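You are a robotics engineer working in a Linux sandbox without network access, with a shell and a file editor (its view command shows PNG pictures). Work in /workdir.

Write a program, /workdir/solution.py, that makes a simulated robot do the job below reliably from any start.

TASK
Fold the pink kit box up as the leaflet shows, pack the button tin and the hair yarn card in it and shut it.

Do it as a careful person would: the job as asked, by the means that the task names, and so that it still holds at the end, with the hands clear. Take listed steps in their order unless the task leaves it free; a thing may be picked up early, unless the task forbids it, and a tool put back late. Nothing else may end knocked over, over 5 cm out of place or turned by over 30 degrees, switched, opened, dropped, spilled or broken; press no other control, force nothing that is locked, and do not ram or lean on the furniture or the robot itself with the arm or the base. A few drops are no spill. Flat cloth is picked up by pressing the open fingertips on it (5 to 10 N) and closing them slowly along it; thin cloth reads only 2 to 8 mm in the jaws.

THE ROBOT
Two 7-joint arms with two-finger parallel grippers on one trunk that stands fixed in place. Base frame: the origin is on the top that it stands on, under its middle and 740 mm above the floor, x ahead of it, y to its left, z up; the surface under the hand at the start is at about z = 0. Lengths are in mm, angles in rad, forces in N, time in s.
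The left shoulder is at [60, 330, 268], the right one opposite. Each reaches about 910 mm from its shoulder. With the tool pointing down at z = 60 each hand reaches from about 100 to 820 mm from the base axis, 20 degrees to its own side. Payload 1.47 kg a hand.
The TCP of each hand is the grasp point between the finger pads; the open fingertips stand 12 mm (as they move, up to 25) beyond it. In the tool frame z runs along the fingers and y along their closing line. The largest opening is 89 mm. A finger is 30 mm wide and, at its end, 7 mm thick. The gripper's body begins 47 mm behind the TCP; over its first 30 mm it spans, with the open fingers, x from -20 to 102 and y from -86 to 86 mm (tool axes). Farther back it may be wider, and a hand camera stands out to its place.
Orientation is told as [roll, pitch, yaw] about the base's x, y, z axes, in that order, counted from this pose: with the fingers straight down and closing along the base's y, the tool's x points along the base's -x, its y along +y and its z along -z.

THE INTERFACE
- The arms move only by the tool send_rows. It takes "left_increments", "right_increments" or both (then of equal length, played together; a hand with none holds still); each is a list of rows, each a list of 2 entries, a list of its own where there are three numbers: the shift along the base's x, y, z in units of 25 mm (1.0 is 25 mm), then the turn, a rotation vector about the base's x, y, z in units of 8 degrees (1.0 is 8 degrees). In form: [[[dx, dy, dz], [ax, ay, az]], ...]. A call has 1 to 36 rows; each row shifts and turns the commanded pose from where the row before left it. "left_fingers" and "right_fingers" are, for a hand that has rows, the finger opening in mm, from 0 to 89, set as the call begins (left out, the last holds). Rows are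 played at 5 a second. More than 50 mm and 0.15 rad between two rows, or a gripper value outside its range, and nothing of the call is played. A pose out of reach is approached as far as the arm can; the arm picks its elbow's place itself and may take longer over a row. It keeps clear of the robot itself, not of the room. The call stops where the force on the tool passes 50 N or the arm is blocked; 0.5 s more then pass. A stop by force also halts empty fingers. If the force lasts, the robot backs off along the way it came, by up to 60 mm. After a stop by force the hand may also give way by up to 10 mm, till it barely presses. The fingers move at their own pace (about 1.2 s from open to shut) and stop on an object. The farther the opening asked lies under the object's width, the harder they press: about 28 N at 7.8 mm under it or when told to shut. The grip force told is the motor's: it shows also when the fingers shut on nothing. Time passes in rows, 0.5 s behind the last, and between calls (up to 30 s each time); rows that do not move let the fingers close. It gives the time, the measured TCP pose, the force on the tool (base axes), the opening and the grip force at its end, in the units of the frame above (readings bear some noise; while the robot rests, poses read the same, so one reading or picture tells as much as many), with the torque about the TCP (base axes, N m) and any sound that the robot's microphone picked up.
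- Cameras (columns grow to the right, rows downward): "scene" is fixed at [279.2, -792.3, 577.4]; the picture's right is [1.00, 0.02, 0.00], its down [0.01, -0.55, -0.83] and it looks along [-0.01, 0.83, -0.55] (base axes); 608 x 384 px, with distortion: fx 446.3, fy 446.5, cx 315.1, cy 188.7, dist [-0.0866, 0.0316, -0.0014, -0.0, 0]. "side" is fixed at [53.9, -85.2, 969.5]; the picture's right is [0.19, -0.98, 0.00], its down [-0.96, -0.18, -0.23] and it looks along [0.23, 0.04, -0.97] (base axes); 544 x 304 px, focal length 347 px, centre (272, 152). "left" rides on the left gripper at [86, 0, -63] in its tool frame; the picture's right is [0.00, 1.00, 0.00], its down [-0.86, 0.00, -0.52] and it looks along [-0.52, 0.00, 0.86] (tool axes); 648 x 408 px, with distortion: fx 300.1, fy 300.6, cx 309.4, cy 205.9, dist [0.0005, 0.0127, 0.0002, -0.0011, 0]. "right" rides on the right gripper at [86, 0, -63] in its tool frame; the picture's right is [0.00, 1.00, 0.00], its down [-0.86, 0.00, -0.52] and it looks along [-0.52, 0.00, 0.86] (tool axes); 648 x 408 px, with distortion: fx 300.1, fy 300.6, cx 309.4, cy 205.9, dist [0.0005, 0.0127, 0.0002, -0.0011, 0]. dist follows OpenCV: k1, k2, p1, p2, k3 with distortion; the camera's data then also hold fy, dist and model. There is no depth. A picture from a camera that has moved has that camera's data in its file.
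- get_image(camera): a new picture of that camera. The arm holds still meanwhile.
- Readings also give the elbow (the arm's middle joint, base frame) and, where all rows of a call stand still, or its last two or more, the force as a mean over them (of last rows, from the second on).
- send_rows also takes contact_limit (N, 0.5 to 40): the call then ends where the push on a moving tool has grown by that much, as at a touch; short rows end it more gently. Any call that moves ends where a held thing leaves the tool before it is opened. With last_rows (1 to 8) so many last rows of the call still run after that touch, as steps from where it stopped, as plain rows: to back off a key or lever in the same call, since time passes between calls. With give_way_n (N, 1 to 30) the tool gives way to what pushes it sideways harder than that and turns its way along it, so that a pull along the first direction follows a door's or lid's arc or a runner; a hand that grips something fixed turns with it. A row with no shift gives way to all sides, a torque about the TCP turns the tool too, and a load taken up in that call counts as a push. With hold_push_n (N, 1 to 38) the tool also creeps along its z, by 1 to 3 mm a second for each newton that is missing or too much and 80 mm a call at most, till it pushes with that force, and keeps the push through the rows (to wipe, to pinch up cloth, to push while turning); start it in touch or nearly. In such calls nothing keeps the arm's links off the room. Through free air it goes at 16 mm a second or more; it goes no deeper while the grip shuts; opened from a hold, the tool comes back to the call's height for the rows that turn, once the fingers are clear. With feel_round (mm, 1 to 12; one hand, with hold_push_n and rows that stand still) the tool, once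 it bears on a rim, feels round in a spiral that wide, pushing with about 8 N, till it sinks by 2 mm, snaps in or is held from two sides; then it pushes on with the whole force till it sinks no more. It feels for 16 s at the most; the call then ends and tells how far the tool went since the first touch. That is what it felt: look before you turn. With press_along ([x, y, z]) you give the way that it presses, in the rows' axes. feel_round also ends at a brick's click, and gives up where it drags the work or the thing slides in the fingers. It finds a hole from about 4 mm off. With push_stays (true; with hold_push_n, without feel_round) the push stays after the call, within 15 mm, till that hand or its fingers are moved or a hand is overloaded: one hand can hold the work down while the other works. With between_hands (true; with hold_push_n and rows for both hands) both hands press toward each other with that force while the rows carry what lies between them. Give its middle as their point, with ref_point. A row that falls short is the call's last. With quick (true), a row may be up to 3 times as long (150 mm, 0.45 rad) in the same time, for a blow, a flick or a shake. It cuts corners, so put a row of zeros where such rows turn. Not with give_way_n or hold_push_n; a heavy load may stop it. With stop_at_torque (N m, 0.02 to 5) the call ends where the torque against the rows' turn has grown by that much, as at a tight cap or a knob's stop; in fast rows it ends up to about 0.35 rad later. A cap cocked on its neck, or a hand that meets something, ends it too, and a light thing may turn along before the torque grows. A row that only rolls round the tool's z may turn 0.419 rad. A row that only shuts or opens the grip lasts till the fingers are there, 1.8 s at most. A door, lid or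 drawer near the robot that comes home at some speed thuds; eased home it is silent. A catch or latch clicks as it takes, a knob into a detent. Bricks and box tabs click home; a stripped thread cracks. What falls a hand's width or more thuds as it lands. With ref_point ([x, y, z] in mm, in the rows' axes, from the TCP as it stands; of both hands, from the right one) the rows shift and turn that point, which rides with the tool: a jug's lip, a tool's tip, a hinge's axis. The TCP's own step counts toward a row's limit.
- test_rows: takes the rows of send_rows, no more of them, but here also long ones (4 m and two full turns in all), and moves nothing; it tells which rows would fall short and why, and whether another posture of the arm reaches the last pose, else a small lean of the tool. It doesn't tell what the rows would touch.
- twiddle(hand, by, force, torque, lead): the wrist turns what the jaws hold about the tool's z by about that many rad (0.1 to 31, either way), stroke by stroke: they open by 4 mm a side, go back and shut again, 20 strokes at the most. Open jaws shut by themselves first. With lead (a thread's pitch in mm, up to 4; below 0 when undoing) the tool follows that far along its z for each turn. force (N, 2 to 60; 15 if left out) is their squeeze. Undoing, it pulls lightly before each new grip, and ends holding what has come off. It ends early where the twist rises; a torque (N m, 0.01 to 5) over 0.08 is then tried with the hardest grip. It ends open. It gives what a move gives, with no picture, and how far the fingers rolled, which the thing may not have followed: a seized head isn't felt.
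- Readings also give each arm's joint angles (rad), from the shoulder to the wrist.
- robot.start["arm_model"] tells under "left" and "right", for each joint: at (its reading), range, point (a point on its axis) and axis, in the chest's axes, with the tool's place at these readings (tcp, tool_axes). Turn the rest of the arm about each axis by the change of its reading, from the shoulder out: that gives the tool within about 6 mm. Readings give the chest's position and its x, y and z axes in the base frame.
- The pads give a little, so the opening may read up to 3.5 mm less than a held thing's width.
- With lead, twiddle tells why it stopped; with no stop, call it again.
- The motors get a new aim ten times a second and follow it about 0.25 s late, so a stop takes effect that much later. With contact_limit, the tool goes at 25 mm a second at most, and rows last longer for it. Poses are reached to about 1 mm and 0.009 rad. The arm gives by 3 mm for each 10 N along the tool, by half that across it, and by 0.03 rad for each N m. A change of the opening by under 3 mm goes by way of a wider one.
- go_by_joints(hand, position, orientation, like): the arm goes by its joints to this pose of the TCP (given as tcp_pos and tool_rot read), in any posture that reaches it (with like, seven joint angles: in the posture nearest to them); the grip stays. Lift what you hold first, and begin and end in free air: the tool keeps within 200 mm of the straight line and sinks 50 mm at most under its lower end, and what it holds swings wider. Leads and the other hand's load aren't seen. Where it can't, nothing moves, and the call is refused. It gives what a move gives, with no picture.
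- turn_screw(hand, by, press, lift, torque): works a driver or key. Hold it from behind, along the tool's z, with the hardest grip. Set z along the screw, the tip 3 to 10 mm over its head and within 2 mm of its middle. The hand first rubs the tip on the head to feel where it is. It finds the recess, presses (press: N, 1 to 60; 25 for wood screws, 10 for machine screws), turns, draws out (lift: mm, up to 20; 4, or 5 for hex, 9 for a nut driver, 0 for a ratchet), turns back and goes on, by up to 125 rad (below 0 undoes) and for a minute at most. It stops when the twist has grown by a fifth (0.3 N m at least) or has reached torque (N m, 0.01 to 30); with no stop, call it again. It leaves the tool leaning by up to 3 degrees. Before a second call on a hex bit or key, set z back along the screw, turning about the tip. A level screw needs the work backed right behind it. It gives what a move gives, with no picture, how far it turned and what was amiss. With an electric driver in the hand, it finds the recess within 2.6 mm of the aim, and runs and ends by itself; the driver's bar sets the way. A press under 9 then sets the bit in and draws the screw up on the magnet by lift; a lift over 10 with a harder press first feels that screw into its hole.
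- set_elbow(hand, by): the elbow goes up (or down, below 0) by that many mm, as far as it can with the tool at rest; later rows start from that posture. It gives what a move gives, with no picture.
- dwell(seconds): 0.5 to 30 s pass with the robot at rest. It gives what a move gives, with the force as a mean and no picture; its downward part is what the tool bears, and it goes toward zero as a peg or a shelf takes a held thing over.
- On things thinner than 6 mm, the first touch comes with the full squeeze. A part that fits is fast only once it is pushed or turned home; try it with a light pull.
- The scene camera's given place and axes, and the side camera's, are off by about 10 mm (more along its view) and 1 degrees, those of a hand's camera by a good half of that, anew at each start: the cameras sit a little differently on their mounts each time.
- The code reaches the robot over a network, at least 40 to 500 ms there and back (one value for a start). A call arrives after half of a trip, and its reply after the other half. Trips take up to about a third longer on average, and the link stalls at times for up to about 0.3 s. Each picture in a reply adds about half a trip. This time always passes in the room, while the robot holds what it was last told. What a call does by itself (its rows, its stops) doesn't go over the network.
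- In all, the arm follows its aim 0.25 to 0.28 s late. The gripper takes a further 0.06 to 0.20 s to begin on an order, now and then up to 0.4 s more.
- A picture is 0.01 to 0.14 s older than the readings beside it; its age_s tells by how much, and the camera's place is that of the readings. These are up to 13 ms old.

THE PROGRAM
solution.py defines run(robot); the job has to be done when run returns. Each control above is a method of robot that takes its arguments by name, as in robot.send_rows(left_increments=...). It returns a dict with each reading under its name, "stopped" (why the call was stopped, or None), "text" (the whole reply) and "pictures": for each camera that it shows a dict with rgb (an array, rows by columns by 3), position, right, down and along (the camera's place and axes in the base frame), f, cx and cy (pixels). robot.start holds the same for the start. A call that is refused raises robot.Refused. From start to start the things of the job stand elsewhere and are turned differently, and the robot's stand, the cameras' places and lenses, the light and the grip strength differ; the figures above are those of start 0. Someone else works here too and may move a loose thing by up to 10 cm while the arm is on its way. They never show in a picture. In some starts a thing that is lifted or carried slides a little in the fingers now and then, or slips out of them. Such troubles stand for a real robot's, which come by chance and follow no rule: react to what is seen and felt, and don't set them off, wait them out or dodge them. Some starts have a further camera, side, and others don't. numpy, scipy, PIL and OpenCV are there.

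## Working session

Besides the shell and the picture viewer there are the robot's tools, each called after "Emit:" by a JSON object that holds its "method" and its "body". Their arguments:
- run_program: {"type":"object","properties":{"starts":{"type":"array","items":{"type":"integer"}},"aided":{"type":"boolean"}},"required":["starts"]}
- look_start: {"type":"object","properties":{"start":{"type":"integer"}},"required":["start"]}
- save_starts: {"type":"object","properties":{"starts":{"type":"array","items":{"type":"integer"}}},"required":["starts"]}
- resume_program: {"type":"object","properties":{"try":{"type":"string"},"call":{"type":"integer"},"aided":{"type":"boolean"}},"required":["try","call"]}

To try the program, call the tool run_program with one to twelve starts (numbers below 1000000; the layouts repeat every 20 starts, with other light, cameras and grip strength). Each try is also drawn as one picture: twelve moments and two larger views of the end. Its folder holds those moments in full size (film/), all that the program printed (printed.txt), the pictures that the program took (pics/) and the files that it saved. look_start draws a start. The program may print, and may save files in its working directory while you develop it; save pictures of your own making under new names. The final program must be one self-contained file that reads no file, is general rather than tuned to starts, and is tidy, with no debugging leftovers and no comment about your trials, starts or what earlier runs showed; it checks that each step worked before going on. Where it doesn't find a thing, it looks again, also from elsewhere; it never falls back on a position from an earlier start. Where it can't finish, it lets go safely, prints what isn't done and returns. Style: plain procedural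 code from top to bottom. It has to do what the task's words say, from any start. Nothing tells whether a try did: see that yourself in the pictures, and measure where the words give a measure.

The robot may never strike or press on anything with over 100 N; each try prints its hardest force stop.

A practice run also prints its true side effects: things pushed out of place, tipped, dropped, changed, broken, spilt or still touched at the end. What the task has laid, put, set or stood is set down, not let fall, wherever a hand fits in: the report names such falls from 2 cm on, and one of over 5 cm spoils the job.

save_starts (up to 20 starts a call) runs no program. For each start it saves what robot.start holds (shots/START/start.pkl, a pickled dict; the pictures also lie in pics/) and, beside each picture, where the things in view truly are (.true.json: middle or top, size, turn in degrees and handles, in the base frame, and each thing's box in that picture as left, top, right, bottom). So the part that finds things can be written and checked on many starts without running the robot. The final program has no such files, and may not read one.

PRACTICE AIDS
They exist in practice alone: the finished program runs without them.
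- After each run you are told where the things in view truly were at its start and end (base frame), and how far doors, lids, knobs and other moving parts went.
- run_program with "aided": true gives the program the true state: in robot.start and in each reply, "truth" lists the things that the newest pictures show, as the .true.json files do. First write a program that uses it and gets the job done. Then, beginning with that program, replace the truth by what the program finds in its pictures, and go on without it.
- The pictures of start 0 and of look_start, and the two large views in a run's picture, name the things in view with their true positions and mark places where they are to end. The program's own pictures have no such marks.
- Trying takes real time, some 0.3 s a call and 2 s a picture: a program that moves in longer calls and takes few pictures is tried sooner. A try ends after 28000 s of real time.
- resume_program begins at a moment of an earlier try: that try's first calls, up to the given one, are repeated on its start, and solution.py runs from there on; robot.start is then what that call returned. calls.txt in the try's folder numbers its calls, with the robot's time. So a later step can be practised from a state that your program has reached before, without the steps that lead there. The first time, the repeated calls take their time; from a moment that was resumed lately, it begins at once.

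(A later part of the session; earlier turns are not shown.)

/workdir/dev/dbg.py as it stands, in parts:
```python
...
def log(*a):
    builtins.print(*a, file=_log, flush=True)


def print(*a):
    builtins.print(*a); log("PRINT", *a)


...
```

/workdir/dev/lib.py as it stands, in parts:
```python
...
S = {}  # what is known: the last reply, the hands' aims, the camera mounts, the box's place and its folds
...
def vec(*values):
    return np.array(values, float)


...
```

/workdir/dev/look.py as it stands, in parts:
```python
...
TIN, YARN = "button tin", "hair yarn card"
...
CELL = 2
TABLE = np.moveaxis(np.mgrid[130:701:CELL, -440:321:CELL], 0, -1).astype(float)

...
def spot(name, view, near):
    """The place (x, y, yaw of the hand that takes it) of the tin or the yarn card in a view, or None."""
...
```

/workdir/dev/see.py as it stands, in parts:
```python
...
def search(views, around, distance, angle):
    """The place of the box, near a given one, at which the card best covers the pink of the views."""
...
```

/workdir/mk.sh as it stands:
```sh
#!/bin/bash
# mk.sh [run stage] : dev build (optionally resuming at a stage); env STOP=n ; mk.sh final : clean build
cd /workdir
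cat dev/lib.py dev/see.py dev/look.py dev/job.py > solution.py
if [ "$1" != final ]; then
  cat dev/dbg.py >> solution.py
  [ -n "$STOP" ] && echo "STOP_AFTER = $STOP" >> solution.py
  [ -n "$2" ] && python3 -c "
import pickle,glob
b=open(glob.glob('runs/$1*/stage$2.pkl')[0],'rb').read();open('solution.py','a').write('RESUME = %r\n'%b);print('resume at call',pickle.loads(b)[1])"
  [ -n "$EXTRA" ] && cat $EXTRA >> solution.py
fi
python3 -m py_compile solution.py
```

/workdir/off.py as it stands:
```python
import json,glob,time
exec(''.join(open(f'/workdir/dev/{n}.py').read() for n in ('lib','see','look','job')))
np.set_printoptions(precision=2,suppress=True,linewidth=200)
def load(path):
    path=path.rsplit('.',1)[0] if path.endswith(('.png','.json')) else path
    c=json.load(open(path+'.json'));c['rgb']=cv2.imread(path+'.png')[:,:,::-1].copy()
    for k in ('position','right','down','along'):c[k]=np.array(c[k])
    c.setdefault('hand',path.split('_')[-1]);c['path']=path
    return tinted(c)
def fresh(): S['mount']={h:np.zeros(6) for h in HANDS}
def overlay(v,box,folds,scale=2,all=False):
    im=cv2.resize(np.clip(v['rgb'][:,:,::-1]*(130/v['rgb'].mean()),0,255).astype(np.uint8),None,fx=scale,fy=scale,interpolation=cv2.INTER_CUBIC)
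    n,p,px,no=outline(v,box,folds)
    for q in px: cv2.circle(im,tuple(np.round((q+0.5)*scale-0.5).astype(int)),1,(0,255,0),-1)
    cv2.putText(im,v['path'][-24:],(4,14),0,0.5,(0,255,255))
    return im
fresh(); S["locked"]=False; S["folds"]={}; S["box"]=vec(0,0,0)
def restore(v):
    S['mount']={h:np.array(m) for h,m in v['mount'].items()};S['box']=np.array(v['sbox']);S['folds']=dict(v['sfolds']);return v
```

View /workdir/v/a.png

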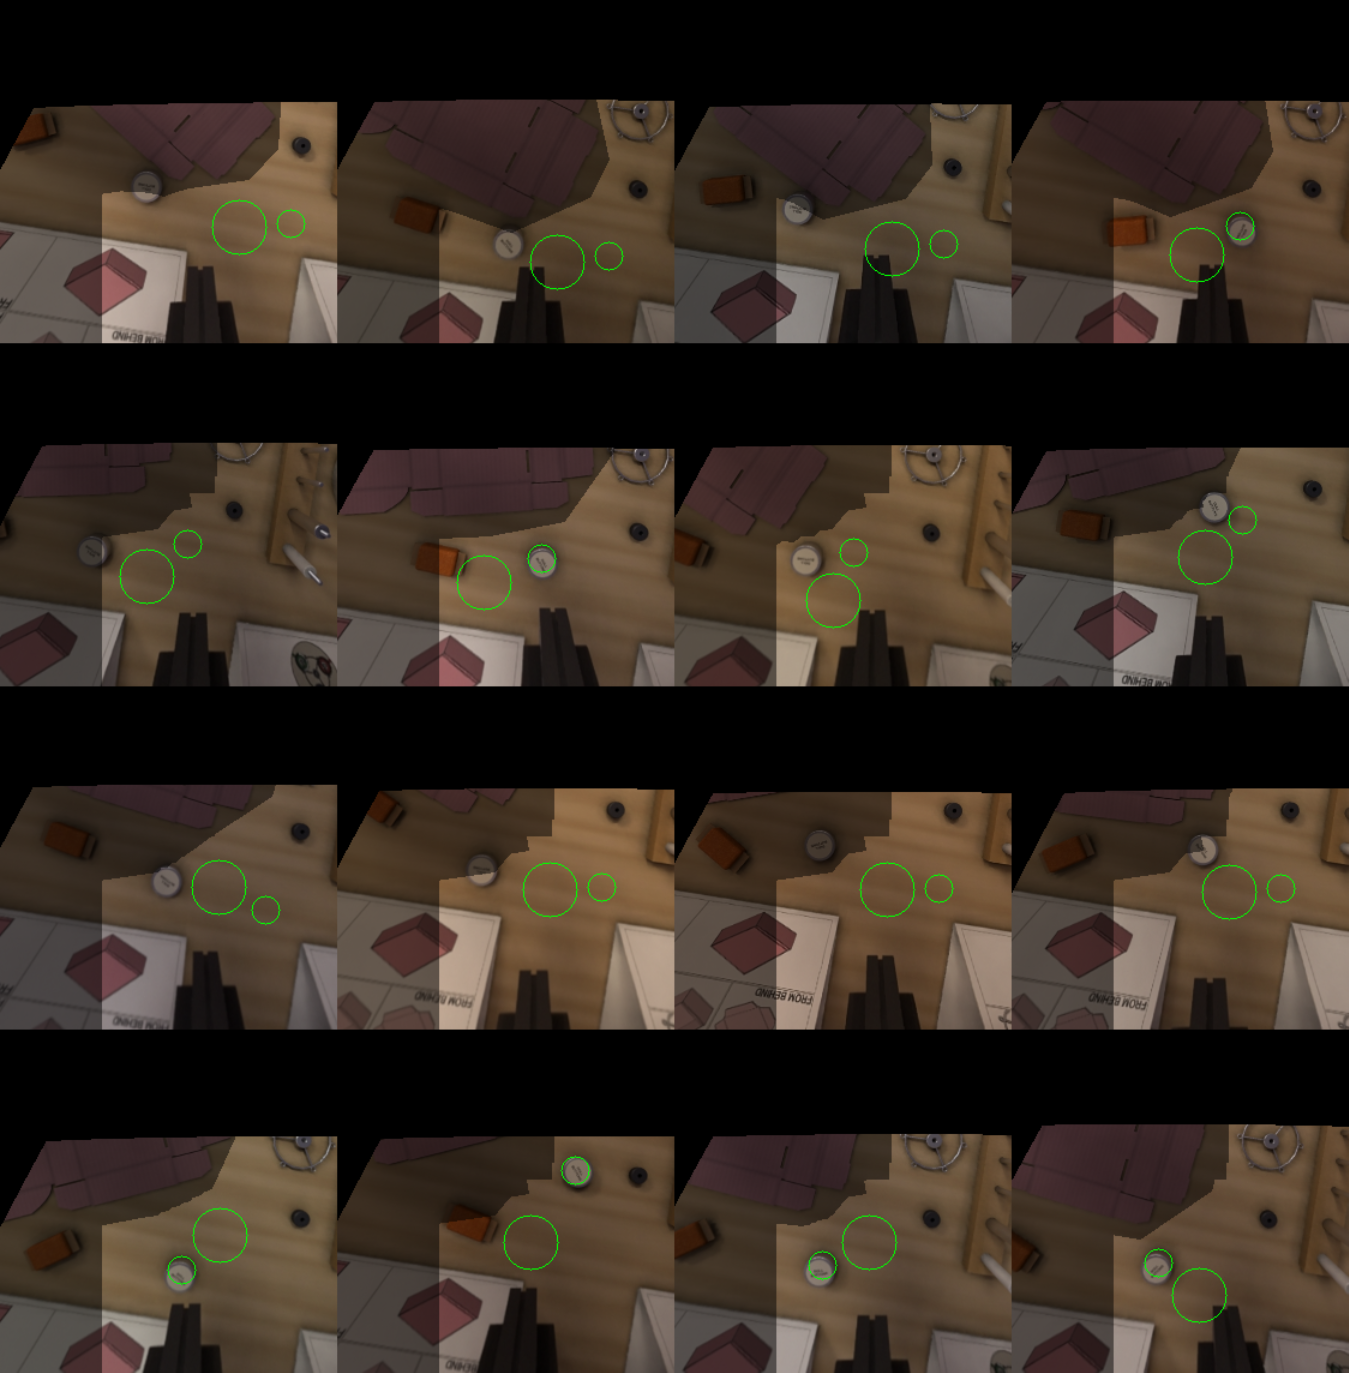

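```bash
cd /workdir; sed -i 's/-440:321:CELL/-440:401:CELL/' dev/look.py; python3 place.py 056_start46 056_start49 056_start51 056_start40 056_start43 056_start50 053_start17 053_start19; cat > yaws.py <<'E'
exec(open('/workdir/off.py').read())
import sys,re
for d in sorted(glob.glob('runs/056*'))+sorted(glob.glob('runs/053*')):
    out=[]
    L=open(d+'/log.txt').read()
    m=re.search(r'STAGE 5 \w+ at call (\d+)',L); lock=int(m[1]) if m else 9999
    for f in sorted(glob.glob(d+'/v0*.json')):
        j=json.load(open(f))
        if ('take' in j['stack'] or 'find' in j['stack']) and TIN in j['things'] and re.search(r'SPOT \[%d\] button tin'%int(f[-9:-5]),L):
            v=restore(load(f)); S['locked']=int(f[-9:-5])>=lock
            t0=time.time(); p=spot(TIN,v,vec(*j['things'][TIN][:2]))
            out.append(f"{'T' if 'take' in j['stack'] else 'f'}{int(f[-9:-5])}:{None if p is None else int(p[2])}")
    print(d[5:],' '.join(out))
print(time.time()-t0)
E
python3 yaws.py
```

```text
056_start46 hair yarn card [ 344. -187.  -75.] left [508. 158.] 29
056_start46 button tin [434.   7. -99.] left [502. 244.] 77
056_start49 hair yarn card [ 482. -102. -108.] left [566. 126.] 29
056_start49 button tin [525.  47.  41.] left [556. 212.] 77
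056_start51 hair yarn card [ 441. -148.  -84.] left [544. 122.] 29
056_start51 button tin [469. -29. -99.] left [536. 208.] 74
056_start40 hair yarn card [ 381. -122. -110.] left [464. 124.] 29
056_start40 button tin [ 448.   39. -126.] left [502. 202.] 126
056_start43 hair yarn card [ 323. -167. -125.] left [468. 114.] 28
056_start43 button tin [429.   6. -98.] left [464. 200.] 95
056_start50 hair yarn card [ 396. -154. -131.] left [468. 114.] 28
056_start50 button tin [390.   6. -73.] left [466. 200.] 97
053_start17 hair yarn card [ 405. -143.  -67.] left [472. 122.] 36
053_start17 button tin [396.  79.  34.] left [466. 208.] 102
053_start19 hair yarn card [ 428. -116.  -99.] left [486.  82.] 28
053_start19 button tin [398.  97.  24.] left [424. 144.] 29
056_start40 f29:0 f51:30 T57:30 T59:30 f68:45 f594:0 T596:0 T598:0 f609:0 f611:0
056_start41 f30:0 f56:0 T62:0 T64:0 f73:-15 f600:0 T602:0 T604:0 f615:0 f617:0
056_start42 f30:0 f54:0 f635:0 T637:0 T639:0 f650:0 f652:0
056_start43 f30:0 f57:0 T63:0 T65:0 f74:-15 f647:0 T649:0 T651:0 f662:0 f664:0
056_start44 f30:0 f54:15 T60:0 T62:0 f71:45 f595:0 T597:0 T599:0 f610:0 f612:0
056_start45 f31:0 f53:0 f321:60 f636:60 T638:60 T640:60 f647:60 T649:60 T651:60 f658:60 T660:60 T662:60 f669:60 T671:60 T673:60 f680:45 T682:60 T684:60 f691:45 T693:45 T695:45
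056_start46 f29:0 f51:0 T57:0 T59:0 f68:30 f582:15 T584:45 T586:0 f593:15 T595:30 T597:0 f608:0 f610:0
056_start47 f30:0 f54:0 f584:0 T586:0 T588:0 f599:0 f601:0
056_start48 f29:0 f51:0 f571:0 T573:0 T575:0 f586:0 f588:0
056_start49 f30:0 f52:0 T58:0 T60:0 f69:30 f592:0 T594:30 T596:30 f607:0 f609:0
056_start50 f30:0 f51:0 T57:0 T59:0 f68:15 f599:0 T601:0 T603:0 f616:0 f618:0
056_start51 f29:0 f51:0 T57:0 T59:0 f68:30 f620:30 T622:30 T624:60 f635:0 f637:0
053_start17 f31:0 f53:0 T59:0 T61:0 f70:30 f674:0 T676:0 T678:30 f689:0 f691:0
053_start19 f31:0 f53:0 T59:0 T61:0 f70:0 f627:0 T629:15 T631:0 f642:0 f644:0
053_start23 f30:0 f57:0 T63:0 T65:0 f74:30 f619:0 T621:45 T623:45 f634:0 f636:0
053_start24 f30:0 f54:15 T60:15 T62:15 f71:30 f239:0 T245:0 T247:-15 f256:30
053_start25 f30:0 f52:0 f601:0 T603:0 T605:0 f616:0 f618:0
053_start26 f29:0 f51:0 T57:0 T59:0 f68:30 f583:15 T585:45 T587:45 f598:0 f600:0
053_start28 f30:0 f52:0 f569:0 T571:0 T573:0 f584:0 f586:0
053_start30 f30:0 f51:0 T57:0 T59:0 f68:30 f652:0 T654:30 T656:30 f667:0 f669:0
053_start32 f30:0 f54:15 f574:0 T576:0 T578:0 f589:0 f591:0
053_start35 f31:0 f53:0 f629:0 T631:0 T633:0 f644:0 f646:0
053_start38 f30:0 f52:30 T58:30 T60:30 f69:0 f734:0 T736:0 T738:0 f747:0 T749:0 T751:0 f762:0 f764:0
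053_start7 f30:0 f54:0 f577:-15 T579:0 T581:0 f592:0 f594:0
0.0628049373626709
```

```bash
cd /workdir; ./mk.sh
```

```text
(no output)
```

Emit:
{"method": "run_program", "body": {"starts": [45,46,52,53,54,55,56,57,58,59,60,61], "aided": true}}

```text
start 45: the program ran to its end; ended at 1358 s after 696 calls; force stops 0; side effects: none; picture: runs/057_start45/film.png
truly, at the start (base frame, mm): pink kit box middle [208.0, -78.0, 2.0], turned -166.0 degrees; button tin middle [364.0, 157.0, 10.0], turned 30.0 degrees; pink kit box inside top [209.0, -80.0, 3.0], turned -166.0 degrees; hair yarn card middle [446.0, -17.0, 10.0], turned -112.0 degrees; kit box leaflet middle [607.0, -152.0, 133.0], turned -99.0 degrees; pink kit box left back ear middle [330.0, -150.0, 2.0], turned to 0.0 degrees (shut 90.0, open 0.0); pink kit box left lid wing middle [344.0, -248.0, 2.0], turned to 0.0 degrees (shut 90.0, open 0.0); white mast rod middle [428.0, 337.0, 53.0], turned -99.0 degrees; thick mast rod middle [374.0, 345.0, 54.0], turned -99.0 degrees; thumb nut middle [370.0, 255.0, 8.0], turned -99.0 degrees; spool pin middle [320.0, 354.0, 40.0], turned -99.0 degrees; pink kit box left side middle [305.0, -54.0, 2.0], turned to -0.0 degrees (shut 90.0, open 0.0); pink kit box back wall middle [233.0, -175.0, 2.0], turned to -0.0 degrees (shut 90.0, open 0.0); pink kit box lid middle [256.0, -267.0, 2.0], turned to 0.0 degrees (shut 90.0, open 0.0); spool pin middle [275.0, 361.0, 40.0], turned -99.0 degrees; pin block middle [329.0, 352.0, 10.0], turned -99.0 degrees
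truly, at the end (base frame, mm): pink kit box middle [337.0, -36.0, 2.0], turned -170.0 degrees; button tin middle [307.0, -46.0, 13.0], turned 39.0 degrees; pink kit box inside top [338.0, -38.0, 3.0], turned -170.0 degrees; hair yarn card middle [360.0, -37.0, 13.0], turned -81.0 degrees; thumb nut middle [370.0, 255.0, 8.0], turned -99.0 degrees; pin block middle [329.0, 352.0, 10.0], turned -99.0 degrees; pink kit box left front ear middle [372.0, 44.0, 25.0], turned to 89.6 degrees (shut 90.0, open 0.0); pink kit box wall top middle [325.0, 36.0, 49.0], turned to 88.4 degrees (shut 90.0, open 0.0); thread stand leaflet middle [683.0, 453.0, 133.0], turned -99.0 degrees; thread guide ring middle [244.0, 260.0, 6.0], turned -99.0 degrees; pink kit box front wall middle [324.0, 40.0, 25.0], turned to 89.4 degrees (shut 90.0, open 0.0); pink kit box inner wall middle [326.0, 33.0, 26.0], turned to 90.7 degrees (shut 90.0, open 0.0); pink kit box lid flap middle [326.0, 28.0, 27.0], turned to 86.1 degrees (shut 90.0, open 0.0); kit box leaflet middle [607.0, -152.0, 133.0], turned -99.0 degrees; pink kit box left side middle [413.0, -23.0, 25.0], turned to 89.5 degrees (shut 90.0, open 0.0); pink kit box left lid wing middle [409.0, -28.0, 29.0], turned to 90.6 degrees (shut 90.0, open 0.0)
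truly, parts that move: pink kit box left back ear turns from 90 (shut) to 0 (open) degrees: 0 at the start, -73 to 161.3 on the way, 89.4 at the end; pink kit box left lid wing turns from 90 (shut) to 0 (open) degrees: 0 at the start, 0 to 160.2 on the way, 90.6 at the end; pink kit box left side turns from 90 (shut) to 0 (open) degrees: -0 at the start, -0 to 159.4 on the way, 89.5 at the end; pink kit box back wall turns from 90 (shut) to 0 (open) degrees: -0 at the start, -1.8 to 90.5 on the way, 87.4 at the end; pink kit box lid turns from 90 (shut) to 0 (open) degrees: 0 at the start, -1 to 93.8 on the way, 93.5 at the end; pink kit box left front ear turns from 90 (shut) to 0 (open) degrees: -0 at the start, -73 to 159.8 on the way, 89.6 at the end; pink kit box front wall turns from 90 (shut) to 0 (open) degrees: -0 at the start, -0.1 to 90.7 on the way, 89.4 at the end; pink kit box wall top turns from 90 (shut) to 0 (open) degrees: -0 at the start, -1 to 89.8 on the way, 88.4 at the end
The box is folded, packed and shut.

start 46: the program ran to its end; ended at 1389 s after 665 calls; force stops 0; side effects: none; picture: runs/057_start46/film.png
truly, at the start (base frame, mm): pink kit box middle [256.0, 39.0, 2.0], turned 137.0 degrees; button tin middle [434.0, 7.0, 10.0], turned -99.0 degrees; pink kit box inside top [255.0, 38.0, 3.0], turned 137.0 degrees; hair yarn card middle [344.0, -187.0, 10.0], turned -75.0 degrees; kit box leaflet middle [607.0, -152.0, 133.0], turned -99.0 degrees; pink kit box inner wall middle [361.0, 152.0, 2.0], turned to 0.0 degrees (shut 90.0, open 0.0); pink kit box wall top middle [343.0, 132.0, 2.0], turned to -0.0 degrees (shut 90.0, open 0.0); thumb nut middle [370.0, 255.0, 8.0], turned -99.0 degrees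; pink kit box left front ear middle [399.0, 46.0, 2.0], turned to -0.0 degrees (shut 90.0, open 0.0); pink kit box front wall middle [324.0, 113.0, 2.0], turned to -0.0 degrees (shut 90.0, open 0.0); white mast rod middle [428.0, 337.0, 53.0], turned -99.0 degrees; thick mast rod middle [374.0, 345.0, 54.0], turned -99.0 degrees; pink kit box left back ear middle [262.0, -102.0, 2.0], turned to 0.0 degrees (shut 90.0, open 0.0); pink kit box left side middle [330.0, -29.0, 2.0], turned to -0.0 degrees (shut 90.0, open 0.0); pink kit box right front ear middle [252.0, 182.0, 2.0], turned to -0.0 degrees (shut 90.0, open 0.0); thread guide ring middle [244.0, 260.0, 6.0], turned -99.0 degrees
truly, at the end (base frame, mm): pink kit box middle [338.0, -36.0, 2.0], turned -171.0 degrees; button tin middle [306.0, -42.0, 13.0], turned -75.0 degrees; pink kit box inside top [339.0, -38.0, 3.0], turned -171.0 degrees; hair yarn card middle [359.0, -37.0, 13.0], turned -81.0 degrees; thumb nut middle [370.0, 255.0, 8.0], turned -99.0 degrees; pin block middle [329.0, 352.0, 10.0], turned -99.0 degrees; pink kit box left front ear middle [373.0, 44.0, 25.0], turned to 89.6 degrees (shut 90.0, open 0.0); pink kit box wall top middle [327.0, 36.0, 49.0], turned to 89.8 degrees (shut 90.0, open 0.0); thread stand leaflet middle [683.0, 453.0, 133.0], turned -99.0 degrees; pink kit box front wall middle [326.0, 40.0, 25.0], turned to 89.4 degrees (shut 90.0, open 0.0); thread guide ring middle [244.0, 260.0, 6.0], turned -99.0 degrees; pink kit box inner wall middle [327.0, 33.0, 25.0], turned to 89.3 degrees (shut 90.0, open 0.0); pink kit box lid flap middle [328.0, 28.0, 24.0], turned to 84.8 degrees (shut 90.0, open 0.0); spool pin middle [231.0, 368.0, 40.0], turned -99.0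 degrees; kit box leaflet middle [607.0, -152.0, 133.0], turned -99.0 degrees; pink kit box left side middle [414.0, -24.0, 25.0], turned to 90.1 degrees (shut 90.0, open 0.0)
truly, parts that move: pink kit box inner wall turns from 90 (shut) to 0 (open) degrees: 0 at the start, 0 to 135.1 on the way, 89.3 at the end; pink kit box wall top turns from 90 (shut) to 0 (open) degrees: -0 at the start, -1 to 91.5 on the way, 89.8 at the end; pink kit box left front ear turns from 90 (shut) to 0 (open) degrees: -0 at the start, -72.2 to 160.4 on the way, 89.6 at the end; pink kit box front wall turns from 90 (shut) to 0 (open) degrees: -0 at the start, -0.1 to 90.7 on the way, 89.4 at the end; pink kit box left back ear turns from 90 (shut) to 0 (open) degrees: 0 at the start, -72.1 to 160.4 on the way, 89.4 at the end; pink kit box left side turns from 90 (shut) to 0 (open) degrees: -0 at the start, -0 to 159 on the way, 90.1 at the end; pink kit box right front ear turns from 90 (shut) to 0 (open) degrees: -0 at the start, -73.4 to 159.2 on the way, 89.6 at the end; pink kit box left lid wing turns from 90 (shut) to 0 (open) degrees: 0 at the start, 0 to 154 on the way, 87.8 at the end
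Setback: the button tin is not in the fingers
The box is folded, packed and shut.

start 52: the program ran to its end; ended at 1481 s after 646 calls; force stops 0; side effects: none; picture: runs/057_start52/film.png
truly, at the start (base frame, mm): pink kit box middle [302.0, -106.0, 2.0], turned 164.0 degrees; button tin middle [517.0, 5.0, 10.0], turned 136.0 degrees; pink kit box inside top [302.0, -108.0, 3.0], turned 164.0 degrees; hair yarn card middle [491.0, -230.0, 10.0], turned -124.0 degrees; pink kit box left lid wing middle [333.0, -322.0, 2.0], turned to 0.0 degrees (shut 90.0, open 0.0); pink kit box left back ear middle [370.0, -230.0, 2.0], turned to 0.0 degrees (shut 90.0, open 0.0); thumb nut middle [440.0, 184.0, 8.0], turned -99.0 degrees; pink kit box left front ear middle [427.0, -36.0, 2.0], turned to -0.0 degrees (shut 90.0, open 0.0); pink kit box inner wall middle [345.0, 41.0, 2.0], turned to 0.0 degrees (shut 90.0, open 0.0); pink kit box wall top middle [338.0, 16.0, 2.0], turned to -0.0 degrees (shut 90.0, open 0.0); pink kit box lid middle [248.0, -294.0, 2.0], turned to 0.0 degrees (shut 90.0, open 0.0); white mast rod middle [499.0, 266.0, 53.0], turned -99.0 degrees; thick mast rod middle [445.0, 275.0, 54.0], turned -99.0 degrees; pink kit box front wall middle [331.0, -10.0, 2.0], turned to -0.0 degrees (shut 90.0, open 0.0); pink kit box left side middle [399.0, -135.0, 2.0], turned to -0.0 degrees (shut 90.0, open 0.0); pink kit box back wall middle [274.0, -203.0, 2.0], turned to -0.0 degrees (shut 90.0, open 0.0)
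truly, at the end (base frame, mm): pink kit box middle [339.0, -36.0, 2.0], turned -171.0 degrees; button tin middle [307.0, -43.0, 13.0], turned 145.0 degrees; hair yarn card middle [362.0, -37.0, 13.0], turned 100.0 degrees; thick mast rod middle [445.0, 275.0, 54.0], turned -99.0 degrees; white mast rod middle [499.0, 266.0, 53.0], turned -99.0 degrees; thumb nut middle [440.0, 184.0, 8.0], turned -99.0 degrees; pin block middle [400.0, 282.0, 10.0], turned -99.0 degrees; thread guide ring middle [315.0, 189.0, 6.0], turned -99.0 degrees; pink kit box left front ear middle [375.0, 44.0, 25.0], turned to 89.6 degrees (shut 90.0, open 0.0); pink kit box wall top middle [328.0, 36.0, 49.0], turned to 90.2 degrees (shut 90.0, open 0.0); thread stand base middle [395.0, 439.0, 14.0], turned -99.0 degrees; kit box leaflet middle [678.0, -223.0, 133.0], turned -99.0 degrees; pink kit box front wall middle [327.0, 40.0, 25.0], turned to 89.4 degrees (shut 90.0, open 0.0); thread stand leaflet middle [754.0, 382.0, 133.0], turned -99.0 degrees; pink kit box inner wall middle [328.0, 33.0, 25.0], turned to 89.0 degrees (shut 90.0, open 0.0); pink kit box lid flap middle [329.0, 28.0, 27.0], turned to 86.0 degrees (shut 90.0, open 0.0)
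truly, parts that move: pink kit box left lid wing turns from 90 (shut) to 0 (open) degrees: 0 at the start, 0 to 154.8 on the way, 87.9 at the end; pink kit box left back ear turns from 90 (shut) to 0 (open) degrees: 0 at the start, -72.3 to 161.6 on the way, 89.4 at the end; pink kit box left front ear turns from 90 (shut) to 0 (open) degrees: -0 at the start, -72.3 to 159.8 on the way, 89.6 at the end; pink kit box inner wall turns from 90 (shut) to 0 (open) degrees: 0 at the start, 0 to 135.1 on the way, 89 at the end; pink kit box wall top turns from 90 (shut) to 0 (open) degrees: -0 at the start, -1 to 91.8 on the way, 90.2 at the end; pink kit box lid turns from 90 (shut) to 0 (open) degrees: 0 at the start, -0.4 to 94.3 on the way, 93.7 at the end; pink kit box front wall turns from 90 (shut) to 0 (open) degrees: -0 at the start, -0.1 to 90.7 on the way, 89.4 at the end; pink kit box left side turns from 90 (shut) to 0 (open) degrees: -0 at the start, -0 to 159.2 on the way, 89.5 at the end
The box is folded, packed and shut.

start 53: the program ran to its end; ended at 1460 s after 655 calls; force stops 0; side effects: none; picture: runs/057_start53/film.png
truly, at the start (base frame, mm): pink kit box middle [246.0, -44.0, 2.0], turned 148.0 degrees; button tin middle [458.0, 49.0, 10.0], turned 34.0 degrees; pink kit box inside top [245.0, -46.0, 3.0], turned 148.0 degrees; hair yarn card middle [408.0, -122.0, 10.0], turned -101.0 degrees; pink kit box inner wall middle [329.0, 85.0, 2.0], turned to 0.0 degrees (shut 90.0, open 0.0); pink kit box wall top middle [315.0, 63.0, 2.0], turned to -0.0 degrees (shut 90.0, open 0.0); kit box leaflet middle [607.0, -152.0, 133.0], turned -99.0 degrees; pink kit box front wall middle [300.0, 40.0, 2.0], turned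 to -0.0 degrees (shut 90.0, open 0.0); pink kit box left front ear middle [386.0, -12.0, 2.0], turned to -0.0 degrees (shut 90.0, open 0.0); pink kit box left back ear middle [277.0, -182.0, 2.0], turned to 0.0 degrees (shut 90.0, open 0.0); thumb nut middle [370.0, 255.0, 8.0], turned -99.0 degrees; pink kit box right front ear middle [217.0, 96.0, 2.0], turned to -0.0 degrees (shut 90.0, open 0.0); pink kit box left side middle [331.0, -98.0, 2.0], turned to -0.0 degrees (shut 90.0, open 0.0); pink kit box left lid wing middle [216.0, -260.0, 2.0], turned to 0.0 degrees (shut 90.0, open 0.0); white mast rod middle [428.0, 337.0, 53.0], turned -99.0 degrees; thick mast rod middle [374.0, 345.0, 54.0], turned -99.0 degrees
truly, at the end (base frame, mm): pink kit box middle [338.0, -36.0, 2.0], turned -171.0 degrees; button tin middle [306.0, -44.0, 13.0], turned 13.0 degrees; pink kit box inside top [338.0, -37.0, 3.0], turned -171.0 degrees; hair yarn card middle [361.0, -39.0, 13.0], turned -82.0 degrees; white mast rod middle [428.0, 337.0, 53.0], turned -99.0 degrees; thick mast rod middle [374.0, 345.0, 54.0], turned -99.0 degrees; thumb nut middle [370.0, 255.0, 8.0], turned -99.0 degrees; spool pin middle [320.0, 354.0, 40.0], turned -99.0 degrees; pin block middle [329.0, 352.0, 10.0], turned -99.0 degrees; spool pin middle [275.0, 361.0, 40.0], turned -99.0 degrees; pink kit box left front ear middle [373.0, 44.0, 25.0], turned to 89.6 degrees (shut 90.0, open 0.0); pink kit box wall top middle [327.0, 37.0, 49.0], turned to 89.5 degrees (shut 90.0, open 0.0); thread stand leaflet middle [683.0, 453.0, 133.0], turned -99.0 degrees; pink kit box front wall middle [326.0, 40.0, 25.0], turned to 89.4 degrees (shut 90.0, open 0.0); thread guide ring middle [244.0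, 260.0, 6.0], turned -99.0 degrees; pink kit box inner wall middle [327.0, 33.0, 25.0], turned to 89.7 degrees (shut 90.0, open 0.0)
truly, parts that move: pink kit box inner wall turns from 90 (shut) to 0 (open) degrees: 0 at the start, 0 to 133.3 on the way, 89.7 at the end; pink kit box wall top turns from 90 (shut) to 0 (open) degrees: -0 at the start, -1 to 91.1 on the way, 89.5 at the end; pink kit box front wall turns from 90 (shut) to 0 (open) degrees: -0 at the start, -0.1 to 90.7 on the way, 89.4 at the end; pink kit box left front ear turns from 90 (shut) to 0 (open) degrees: -0 at the start, -72.8 to 160.1 on the way, 89.6 at the end; pink kit box left back ear turns from 90 (shut) to 0 (open) degrees: 0 at the start, -72.8 to 161 on the way, 89.4 at the end; pink kit box right front ear turns from 90 (shut) to 0 (open) degrees: -0 at the start, -72.1 to 161.4 on the way, 89.6 at the end; pink kit box left side turns from 90 (shut) to 0 (open) degrees: -0 at the start, -0 to 159.2 on the way, 90 at the end; pink kit box left lid wing turns from 90 (shut) to 0 (open) degrees: 0 at the start, 0 to 154.6 on the way, 87.8 at the end
The box is folded, packed and shut.

start 54: the program ran to its end; ended at 1305 s after 694 calls; force stops 0; side effects: none; picture: runs/057_start54/film.png
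truly, at the start (base frame, mm): pink kit box middle [292.0, -157.0, 2.0], turned 146.0 degrees; button tin middle [453.0, 79.0, 10.0], turned 11.0 degrees; pink kit box inside top [291.0, -158.0, 3.0], turned 146.0 degrees; hair yarn card middle [538.0, -70.0, 10.0], turned -67.0 degrees; pink kit box left back ear middle [319.0, -295.0, 2.0], turned to 0.0 degrees (shut 90.0, open 0.0); thumb nut middle [440.0, 184.0, 8.0], turned -99.0 degrees; thick mast rod middle [445.0, 275.0, 54.0], turned -99.0 degrees; pink kit box left side middle [375.0, -213.0, 2.0], turned to -0.0 degrees (shut 90.0, open 0.0); thread guide ring middle [315.0, 189.0, 6.0], turned -99.0 degrees; pink kit box left lid wing middle [255.0, -371.0, 2.0], turned to 0.0 degrees (shut 90.0, open 0.0); spool pin middle [390.0, 283.0, 40.0], turned -99.0 degrees; pink kit box back wall middle [236.0, -240.0, 2.0], turned to -0.0 degrees (shut 90.0, open 0.0); spool pin middle [346.0, 290.0, 40.0], turned -99.0 degrees; pink kit box inner wall middle [378.0, -29.0, 2.0], turned to 0.0 degrees (shut 90.0, open 0.0); white mast rod middle [499.0, 266.0, 53.0], turned -99.0 degrees; pink kit box wall top middle [363.0, -51.0, 2.0], turned to -0.0 degrees (shut 90.0, open 0.0)
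truly, at the end (base frame, mm): pink kit box middle [337.0, -36.0, 2.0], turned -171.0 degrees; button tin middle [307.0, -45.0, 13.0], turned 19.0 degrees; pink kit box inside top [338.0, -38.0, 3.0], turned -171.0 degrees; hair yarn card middle [361.0, -38.0, 13.0], turned -81.0 degrees; thick mast rod middle [445.0, 275.0, 54.0], turned -99.0 degrees; white mast rod middle [499.0, 266.0, 53.0], turned -99.0 degrees; spool pin middle [390.0, 283.0, 40.0], turned -99.0 degrees; thumb nut middle [440.0, 184.0, 8.0], turned -99.0 degrees; pin block middle [400.0, 282.0, 10.0], turned -99.0 degrees; thread guide ring middle [315.0, 189.0, 6.0], turned -99.0 degrees; pink kit box left front ear middle [373.0, 44.0, 25.0], turned to 89.6 degrees (shut 90.0, open 0.0); pink kit box wall top middle [326.0, 36.0, 49.0], turned to 87.9 degrees (shut 90.0, open 0.0); thread stand base middle [395.0, 439.0, 14.0], turned -99.0 degrees; kit box leaflet middle [678.0, -223.0, 133.0], turned -99.0 degrees; pink kit box front wall middle [325.0, 40.0, 25.0], turned to 89.4 degrees (shut 90.0, open 0.0); pink kit box inner wall middle [326.0, 33.0, 26.0], turned to 91.2 degrees (shut 90.0, open 0.0)
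truly, parts that move: pink kit box left back ear turns from 90 (shut) to 0 (open) degrees: 0 at the start, -74.2 to 159.1 on the way, 89.4 at the end; pink kit box left side turns from 90 (shut) to 0 (open) degrees: -0 at the start, -0 to 159.6 on the way, 89.5 at the end; pink kit box left lid wing turns from 90 (shut) to 0 (open) degrees: 0 at the start, 0 to 158.1 on the way, 90.5 at the end; pink kit box back wall turns from 90 (shut) to 0 (open) degrees: -0 at the start, -1.7 to 90.5 on the way, 87.4 at the end; pink kit box inner wall turns from 90 (shut) to 0 (open) degrees: 0 at the start, 0 to 122.3 on the way, 91.2 at the end; pink kit box wall top turns from 90 (shut) to 0 (open) degrees: -0 at the start, -1 to 89.5 on the way, 87.9 at the end; pink kit box right front ear turns from 90 (shut) to 0 (open) degrees: -0 at the start, -72.3 to 160.7 on the way, 89.6 at the end; pink kit box front wall turns from 90 (shut) to 0 (open) degrees: -0 at the start, -0.1 to 90.8 on the way, 89.4 at the end
The box is folded, packed and shut.

start 55: the program ran to its end; ended at 1431 s after 671 calls; force stops 0; side effects: none; picture: runs/057_start55/film.png
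truly, at the start (base frame, mm): pink kit box middle [302.0, -9.0, 2.0], turned 149.0 degrees; button tin middle [506.0, 140.0, 10.0], turned -28.0 degrees; pink kit box inside top [301.0, -10.0, 3.0], turned 149.0 degrees; hair yarn card middle [508.0, -44.0, 10.0], turned -85.0 degrees; pink kit box left back ear middle [337.0, -146.0, 2.0], turned to 0.0 degrees (shut 90.0, open 0.0); pink kit box left side middle [388.0, -60.0, 2.0], turned to -0.0 degrees (shut 90.0, open 0.0); kit box leaflet middle [678.0, -152.0, 133.0], turned -99.0 degrees; pink kit box left lid wing middle [278.0, -225.0, 2.0], turned to 0.0 degrees (shut 90.0, open 0.0); pink kit box back wall middle [251.0, -95.0, 2.0], turned to -0.0 degrees (shut 90.0, open 0.0); pink kit box left front ear middle [441.0, 28.0, 2.0], turned to -0.0 degrees (shut 90.0, open 0.0); pink kit box inner wall middle [381.0, 123.0, 2.0], turned to 0.0 degrees (shut 90.0, open 0.0); pink kit box wall top middle [367.0, 100.0, 2.0], turned to -0.0 degrees (shut 90.0, open 0.0); pink kit box front wall middle [354.0, 77.0, 2.0], turned to -0.0 degrees (shut 90.0, open 0.0); pink kit box right front ear middle [269.0, 130.0, 2.0], turned to -0.0 degrees (shut 90.0, open 0.0); pink kit box lid middle [202.0, -177.0, 2.0], turned to 0.0 degrees (shut 90.0, open 0.0); thread guide ring middle [315.0, 260.0, 6.0], turned -99.0 degrees
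truly, at the end (base frame, mm): pink kit box middle [337.0, -36.0, 2.0], turned -171.0 degrees; button tin middle [310.0, -40.0, 13.0], turned -18.0 degrees; pink kit box inside top [338.0, -37.0, 3.0], turned -171.0 degrees; hair yarn card middle [362.0, -30.0, 13.0], turned -81.0 degrees; white mast rod middle [499.0, 337.0, 53.0], turned -99.0 degrees; thick mast rod middle [445.0, 345.0, 54.0], turned -99.0 degrees; thumb nut middle [440.0, 255.0, 8.0], turned -99.0 degrees; spool pin middle [390.0, 354.0, 40.0], turned -99.0 degrees; spool pin middle [346.0, 361.0, 40.0], turned -99.0 degrees; pin block middle [400.0, 352.0, 10.0], turned -99.0 degrees; thread guide ring middle [315.0, 260.0, 6.0], turned -99.0 degrees; spool pin middle [301.0, 368.0, 40.0], turned -99.0 degrees; pink kit box left front ear middle [373.0, 45.0, 25.0], turned to 89.6 degrees (shut 90.0, open 0.0); pink kit box wall top middle [326.0, 37.0, 49.0], turned to 89.6 degrees (shut 90.0, open 0.0); pink kit box front wall middle [325.0, 40.0, 25.0], turned to 89.4 degrees (shut 90.0, open 0.0); pink kit box inner wall middle [326.0, 33.0, 25.0], turned to 89.5 degrees (shut 90.0, open 0.0)
truly, parts that move: pink kit box left back ear turns from 90 (shut) to 0 (open) degrees: 0 at the start, -73.2 to 159.8 on the way, 89.4 at the end; pink kit box left side turns from 90 (shut) to 0 (open) degrees: -0 at the start, -0 to 159.2 on the way, 89.5 at the end; pink kit box left lid wing turns from 90 (shut) to 0 (open) degrees: 0 at the start, 0 to 155.7 on the way, 88 at the end; pink kit box back wall turns from 90 (shut) to 0 (open) degrees: -0 at the start, -1.1 to 90.5 on the way, 87.4 at the end; pink kit box left front ear turns from 90 (shut) to 0 (open) degrees: -0 at the start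, -73.2 to 158.5 on the way, 89.6 at the end; pink kit box inner wall turns from 90 (shut) to 0 (open) degrees: 0 at the start, 0 to 110.5 on the way, 89.5 at the end; pink kit box wall top turns from 90 (shut) to 0 (open) degrees: -0 at the start, -0.9 to 89.9 on the way, 89.6 at the end; pink kit box front wall turns from 90 (shut) to 0 (open) degrees: -0 at the start, -0.1 to 90.7 on the way, 89.4 at the end
The box is folded, packed and shut.

start 56: the program ran to its end; ended at 1324 s after 693 calls; force stops 0; side effects: none; picture: runs/057_start56/film.png
truly, at the start (base frame, mm): pink kit box middle [233.0, -67.0, 2.0], turned 155.0 degrees; button tin middle [364.0, 148.0, 10.0], turned 110.0 degrees; pink kit box inside top [233.0, -68.0, 3.0], turned 155.0 degrees; hair yarn card middle [438.0, -121.0, 10.0], turned -79.0 degrees; kit box leaflet middle [607.0, -152.0, 133.0], turned -99.0 degrees; pink kit box left back ear middle [281.0, -199.0, 2.0], turned to 0.0 degrees (shut 90.0, open 0.0); pink kit box inner wall middle [299.0, 72.0, 2.0], turned to 0.0 degrees (shut 90.0, open 0.0); thumb nut middle [370.0, 255.0, 8.0], turned -99.0 degrees; pink kit box wall top middle [287.0, 48.0, 2.0], turned to -0.0 degrees (shut 90.0, open 0.0); pink kit box left side middle [324.0, -109.0, 2.0], turned to -0.0 degrees (shut 90.0, open 0.0); pink kit box left lid wing middle [230.0, -284.0, 2.0], turned to 0.0 degrees (shut 90.0, open 0.0); pink kit box front wall middle [276.0, 24.0, 2.0], turned to -0.0 degrees (shut 90.0, open 0.0); thick mast rod middle [374.0, 345.0, 54.0], turned -99.0 degrees; pink kit box left front ear middle [367.0, -17.0, 2.0], turned to -0.0 degrees (shut 90.0, open 0.0); white mast rod middle [428.0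, 337.0, 53.0], turned -99.0 degrees; spool pin middle [320.0, 354.0, 40.0], turned -99.0 degrees
truly, at the end (base frame, mm): pink kit box middle [338.0, -36.0, 2.0], turned -170.0 degrees; button tin middle [307.0, -45.0, 13.0], turned 118.0 degrees; pink kit box inside top [338.0, -38.0, 3.0], turned -170.0 degrees; hair yarn card middle [364.0, -39.0, 13.0], turned -81.0 degrees; white mast rod middle [428.0, 337.0, 53.0], turned -99.0 degrees; thick mast rod middle [374.0, 345.0, 54.0], turned -99.0 degrees; thumb nut middle [370.0, 255.0, 8.0], turned -99.0 degrees; spool pin middle [320.0, 354.0, 40.0], turned -99.0 degrees; pin block middle [329.0, 352.0, 10.0], turned -99.0 degrees; spool pin middle [275.0, 361.0, 40.0], turned -99.0 degrees; pink kit box left front ear middle [373.0, 44.0, 25.0], turned to 89.6 degrees (shut 90.0, open 0.0); pink kit box wall top middle [326.0, 36.0, 49.0], turned to 87.9 degrees (shut 90.0, open 0.0); thread stand leaflet middle [683.0, 453.0, 133.0], turned -99.0 degrees; pink kit box front wall middle [325.0, 40.0, 25.0], turned to 89.4 degrees (shut 90.0, open 0.0); thread guide ring middle [244.0, 260.0, 6.0], turned -99.0 degrees; pink kit box inner wall middle [326.0, 32.0, 26.0], turned to 91.2 degrees (shut 90.0, open 0.0)
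truly, parts that move: pink kit box left back ear turns from 90 (shut) to 0 (open) degrees: 0 at the start, -71.5 to 160.4 on the way, 89.4 at the end; pink kit box inner wall turns from 90 (shut) to 0 (open) degrees: 0 at the start, 0 to 125.6 on the way, 91.2 at the end; pink kit box wall top turns from 90 (shut) to 0 (open) degrees: -0 at the start, -1 to 89.4 on the way, 87.9 at the end; pink kit box left side turns from 90 (shut) to 0 (open) degrees: -0 at the start, -0 to 158.7 on the way, 89.6 at the end; pink kit box left lid wing turns from 90 (shut) to 0 (open) degrees: 0 at the start, 0 to 157.2 on the way, 89.4 at the end; pink kit box front wall turns from 90 (shut) to 0 (open) degrees: -0 at the start, -0.1 to 90.7 on the way, 89.4 at the end; pink kit box left front ear turns from 90 (shut) to 0 (open) degrees: -0 at the start, -71.6 to 159.8 on the way, 89.6 at the end; pink kit box right front ear turns from 90 (shut) to 0 (open) degrees: -0 at the start, -72.5 to 159.5 on the way, 89.6 at the end
Setback: the hair yarn card is not where it was seen
The box is folded, packed and shut.

start 57: the program ran to its end; ended at 1439 s after 722 calls; force stops 0; side effects: none; picture: runs/057_start57/film.png
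truly, at the start (base frame, mm): pink kit box middle [224.0, -74.0, 2.0], turned 173.0 degrees; button tin middle [396.0, 79.0, 10.0], turned 34.0 degrees; pink kit box inside top [224.0, -76.0, 3.0], turned 173.0 degrees; hair yarn card middle [405.0, -143.0, 10.0], turned -67.0 degrees; kit box leaflet middle [572.0, -188.0, 133.0], turned -99.0 degrees; pink kit box left front ear middle [336.0, 16.0, 2.0], turned to -0.0 degrees (shut 90.0, open 0.0); pink kit box left back ear middle [311.0, -185.0, 2.0], turned to 0.0 degrees (shut 90.0, open 0.0); pink kit box left lid wing middle [289.0, -282.0, 2.0], turned to 0.0 degrees (shut 90.0, open 0.0); pink kit box inner wall middle [243.0, 79.0, 2.0], turned to 0.0 degrees (shut 90.0, open 0.0); pink kit box wall top middle [240.0, 52.0, 2.0], turned to -0.0 degrees (shut 90.0, open 0.0); thumb nut middle [334.0, 220.0, 8.0], turned -99.0 degrees; pink kit box front wall middle [236.0, 26.0, 2.0], turned to -0.0 degrees (shut 90.0, open 0.0); pink kit box left side middle [324.0, -86.0, 2.0], turned to -0.0 degrees (shut 90.0, open 0.0); white mast rod middle [393.0, 301.0, 53.0], turned -99.0 degrees; thick mast rod middle [339.0, 310.0, 54.0], turned -99.0 degrees; pink kit box back wall middle [212.0, -173.0, 2.0], turned to -0.0 degrees (shut 90.0, open 0.0)
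truly, at the end (base frame, mm): pink kit box middle [337.0, -38.0, 2.0], turned -171.0 degrees; button tin middle [304.0, -45.0, 13.0], turned 43.0 degrees; pink kit box inside top [337.0, -40.0, 3.0], turned -171.0 degrees; hair yarn card middle [359.0, -41.0, 13.0], turned 99.0 degrees; white mast rod middle [393.0, 301.0, 53.0], turned -99.0 degrees; thick mast rod middle [339.0, 310.0, 54.0], turned -99.0 degrees; thumb nut middle [334.0, 220.0, 8.0], turned -99.0 degrees; thread stand leaflet middle [648.0, 418.0, 133.0], turned -99.0 degrees; spool pin middle [284.0, 319.0, 40.0], turned -99.0 degrees; kit box leaflet middle [572.0, -188.0, 133.0], turned -99.0 degrees; pin block middle [294.0, 317.0, 10.0], turned -99.0 degrees; pink kit box left front ear middle [372.0, 42.0, 25.0], turned to 89.6 degrees (shut 90.0, open 0.0); pink kit box wall top middle [326.0, 35.0, 49.0], turned to 87.6 degrees (shut 90.0, open 0.0); spool pin middle [240.0, 326.0, 40.0], turned -99.0 degrees; pink kit box front wall middle [325.0, 38.0, 25.0], turned to 89.4 degrees (shut 90.0, open 0.0); pink kit box inner wall middle [326.0, 31.0, 26.0], turned to 91.5 degrees (shut 90.0, open 0.0)
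truly, parts that move: pink kit box left front ear turns from 90 (shut) to 0 (open) degrees: -0 at the start, -71 to 160.1 on the way, 89.6 at the end; pink kit box left back ear turns from 90 (shut) to 0 (open) degrees: 0 at the start, -71 to 159.8 on the way, 89.4 at the end; pink kit box left lid wing turns from 90 (shut) to 0 (open) degrees: 0 at the start, 0 to 155 on the way, 89.8 at the end; pink kit box inner wall turns from 90 (shut) to 0 (open) degrees: 0 at the start, 0 to 127.2 on the way, 91.5 at the end; pink kit box wall top turns from 90 (shut) to 0 (open) degrees: -0 at the start, -1 to 89.1 on the way, 87.6 at the end; pink kit box front wall turns from 90 (shut) to 0 (open) degrees: -0 at the start, -0.2 to 90.7 on the way, 89.4 at the end; pink kit box left side turns from 90 (shut) to 0 (open) degrees: -0 at the start, -0 to 158.4 on the way, 89.6 at the end; pink kit box back wall turns from 90 (shut) to 0 (open) degrees: -0 at the start, -1.5 to 90.5 on the way, 87.4 at the end
Setback: the hair yarn card is not in the fingers
The box is folded, packed and shut.

start 58: the program ran to its end; ended at 167 s after 75 calls; force stops 0; side effects: none; picture: runs/057_start58/film.png
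truly, at the start (base frame, mm): pink kit box middle [198.0, -48.0, 2.0], turned -170.0 degrees; button tin middle [446.0, 59.0, 10.0], turned -86.0 degrees; pink kit box inside top [199.0, -49.0, 3.0], turned -170.0 degrees; hair yarn card middle [427.0, -160.0, 10.0], turned -66.0 degrees; kit box leaflet middle [607.0, -152.0, 133.0], turned -99.0 degrees; pink kit box left front ear middle [280.0, 70.0, 2.0], turned to -0.0 degrees (shut 90.0, open 0.0); pink kit box left side middle [297.0, -31.0, 2.0], turned to -0.0 degrees (shut 90.0, open 0.0); thumb nut middle [370.0, 255.0, 8.0], turned -99.0 degrees; pink kit box left lid wing middle [320.0, -228.0, 2.0], turned to 0.0 degrees (shut 90.0, open 0.0); white mast rod middle [428.0, 337.0, 53.0], turned -99.0 degrees; pink kit box left back ear middle [313.0, -129.0, 2.0], turned to 0.0 degrees (shut 90.0, open 0.0); thick mast rod middle [374.0, 345.0, 54.0], turned -99.0 degrees; pink kit box lid flap middle [246.0, -329.0, 2.0], turned to 0.0 degrees (shut 90.0, open 0.0); pink kit box front wall middle [181.0, 51.0, 2.0], turned to -0.0 degrees (shut 90.0, open 0.0); pink kit box wall top middle [177.0, 78.0, 2.0], turned to -0.0 degrees (shut 90.0, open 0.0); thread guide ring middle [244.0, 260.0, 6.0], turned -99.0 degrees
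truly, at the end (base frame, mm): pink kit box middle [198.0, -48.0, 2.0], turned -170.0 degrees; button tin middle [446.0, 59.0, 10.0], turned -86.0 degrees; pink kit box inside top [199.0, -49.0, 3.0], turned -170.0 degrees; hair yarn card middle [427.0, -160.0, 10.0], turned -66.0 degrees; white mast rod middle [428.0, 337.0, 53.0], turned -99.0 degrees; thick mast rod middle [374.0, 345.0, 54.0], turned -99.0 degrees; thumb nut middle [370.0, 255.0, 8.0], turned -99.0 degrees; spool pin middle [320.0, 354.0, 40.0], turned -99.0 degrees; pin block middle [329.0, 352.0, 10.0], turned -99.0 degrees; spool pin middle [275.0, 361.0, 40.0], turned -99.0 degrees; thread stand leaflet middle [683.0, 453.0, 133.0], turned -99.0 degrees; thread guide ring middle [244.0, 260.0, 6.0], turned -99.0 degrees; spool pin middle [231.0, 368.0, 40.0], turned -99.0 degrees; kit box leaflet middle [607.0, -152.0, 133.0], turned -99.0 degrees; pink kit box left front ear middle [280.0, 70.0, 2.0], turned to -0.0 degrees (shut 90.0, open 0.0); bead doll leaflet middle [352.0, -679.0, 133.0], turned -99.0 degrees
truly, parts that move: pink kit box left front ear turns from 90 (shut) to 0 (open) degrees: -0 at the start, -0 to -0 on the way, -0 at the end; pink kit box left side turns from 90 (shut) to 0 (open) degrees: -0 at the start, -0 to -0 on the way, -0 at the end; pink kit box left lid wing turns from 90 (shut) to 0 (open) degrees: 0 at the start, 0 to 0 on the way, 0 at the end; pink kit box left back ear turns from 90 (shut) to 0 (open) degrees: 0 at the start, 0 to 0 on the way, 0 at the end; pink kit box lid flap turns from 90 (shut) to 0 (open) degrees: 0 at the start, 0 to 0 on the way, 0 at the end; pink kit box front wall turns from 90 (shut) to 0 (open) degrees: -0 at the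 start, -0 to -0 on the way, -0 at the end; pink kit box wall top turns from 90 (shut) to 0 (open) degrees: -0 at the start, -0 to -0 on the way, -0 at the end; pink kit box inner wall turns from 90 (shut) to 0 (open) degrees: 0 at the start, 0 to 0 on the way, 0 at the end
Stopped: the blank is not found. Not done: find the blank, clear the table, fold the sides, fold the ears, lock the front wall, fold the wings and the flap, raise the back wall, pack the tin and the yarn card, shut the lid.

start 59: the program ran to its end; ended at 1367 s after 707 calls; force stops 0; side effects: none; picture: runs/057_start59/film.png
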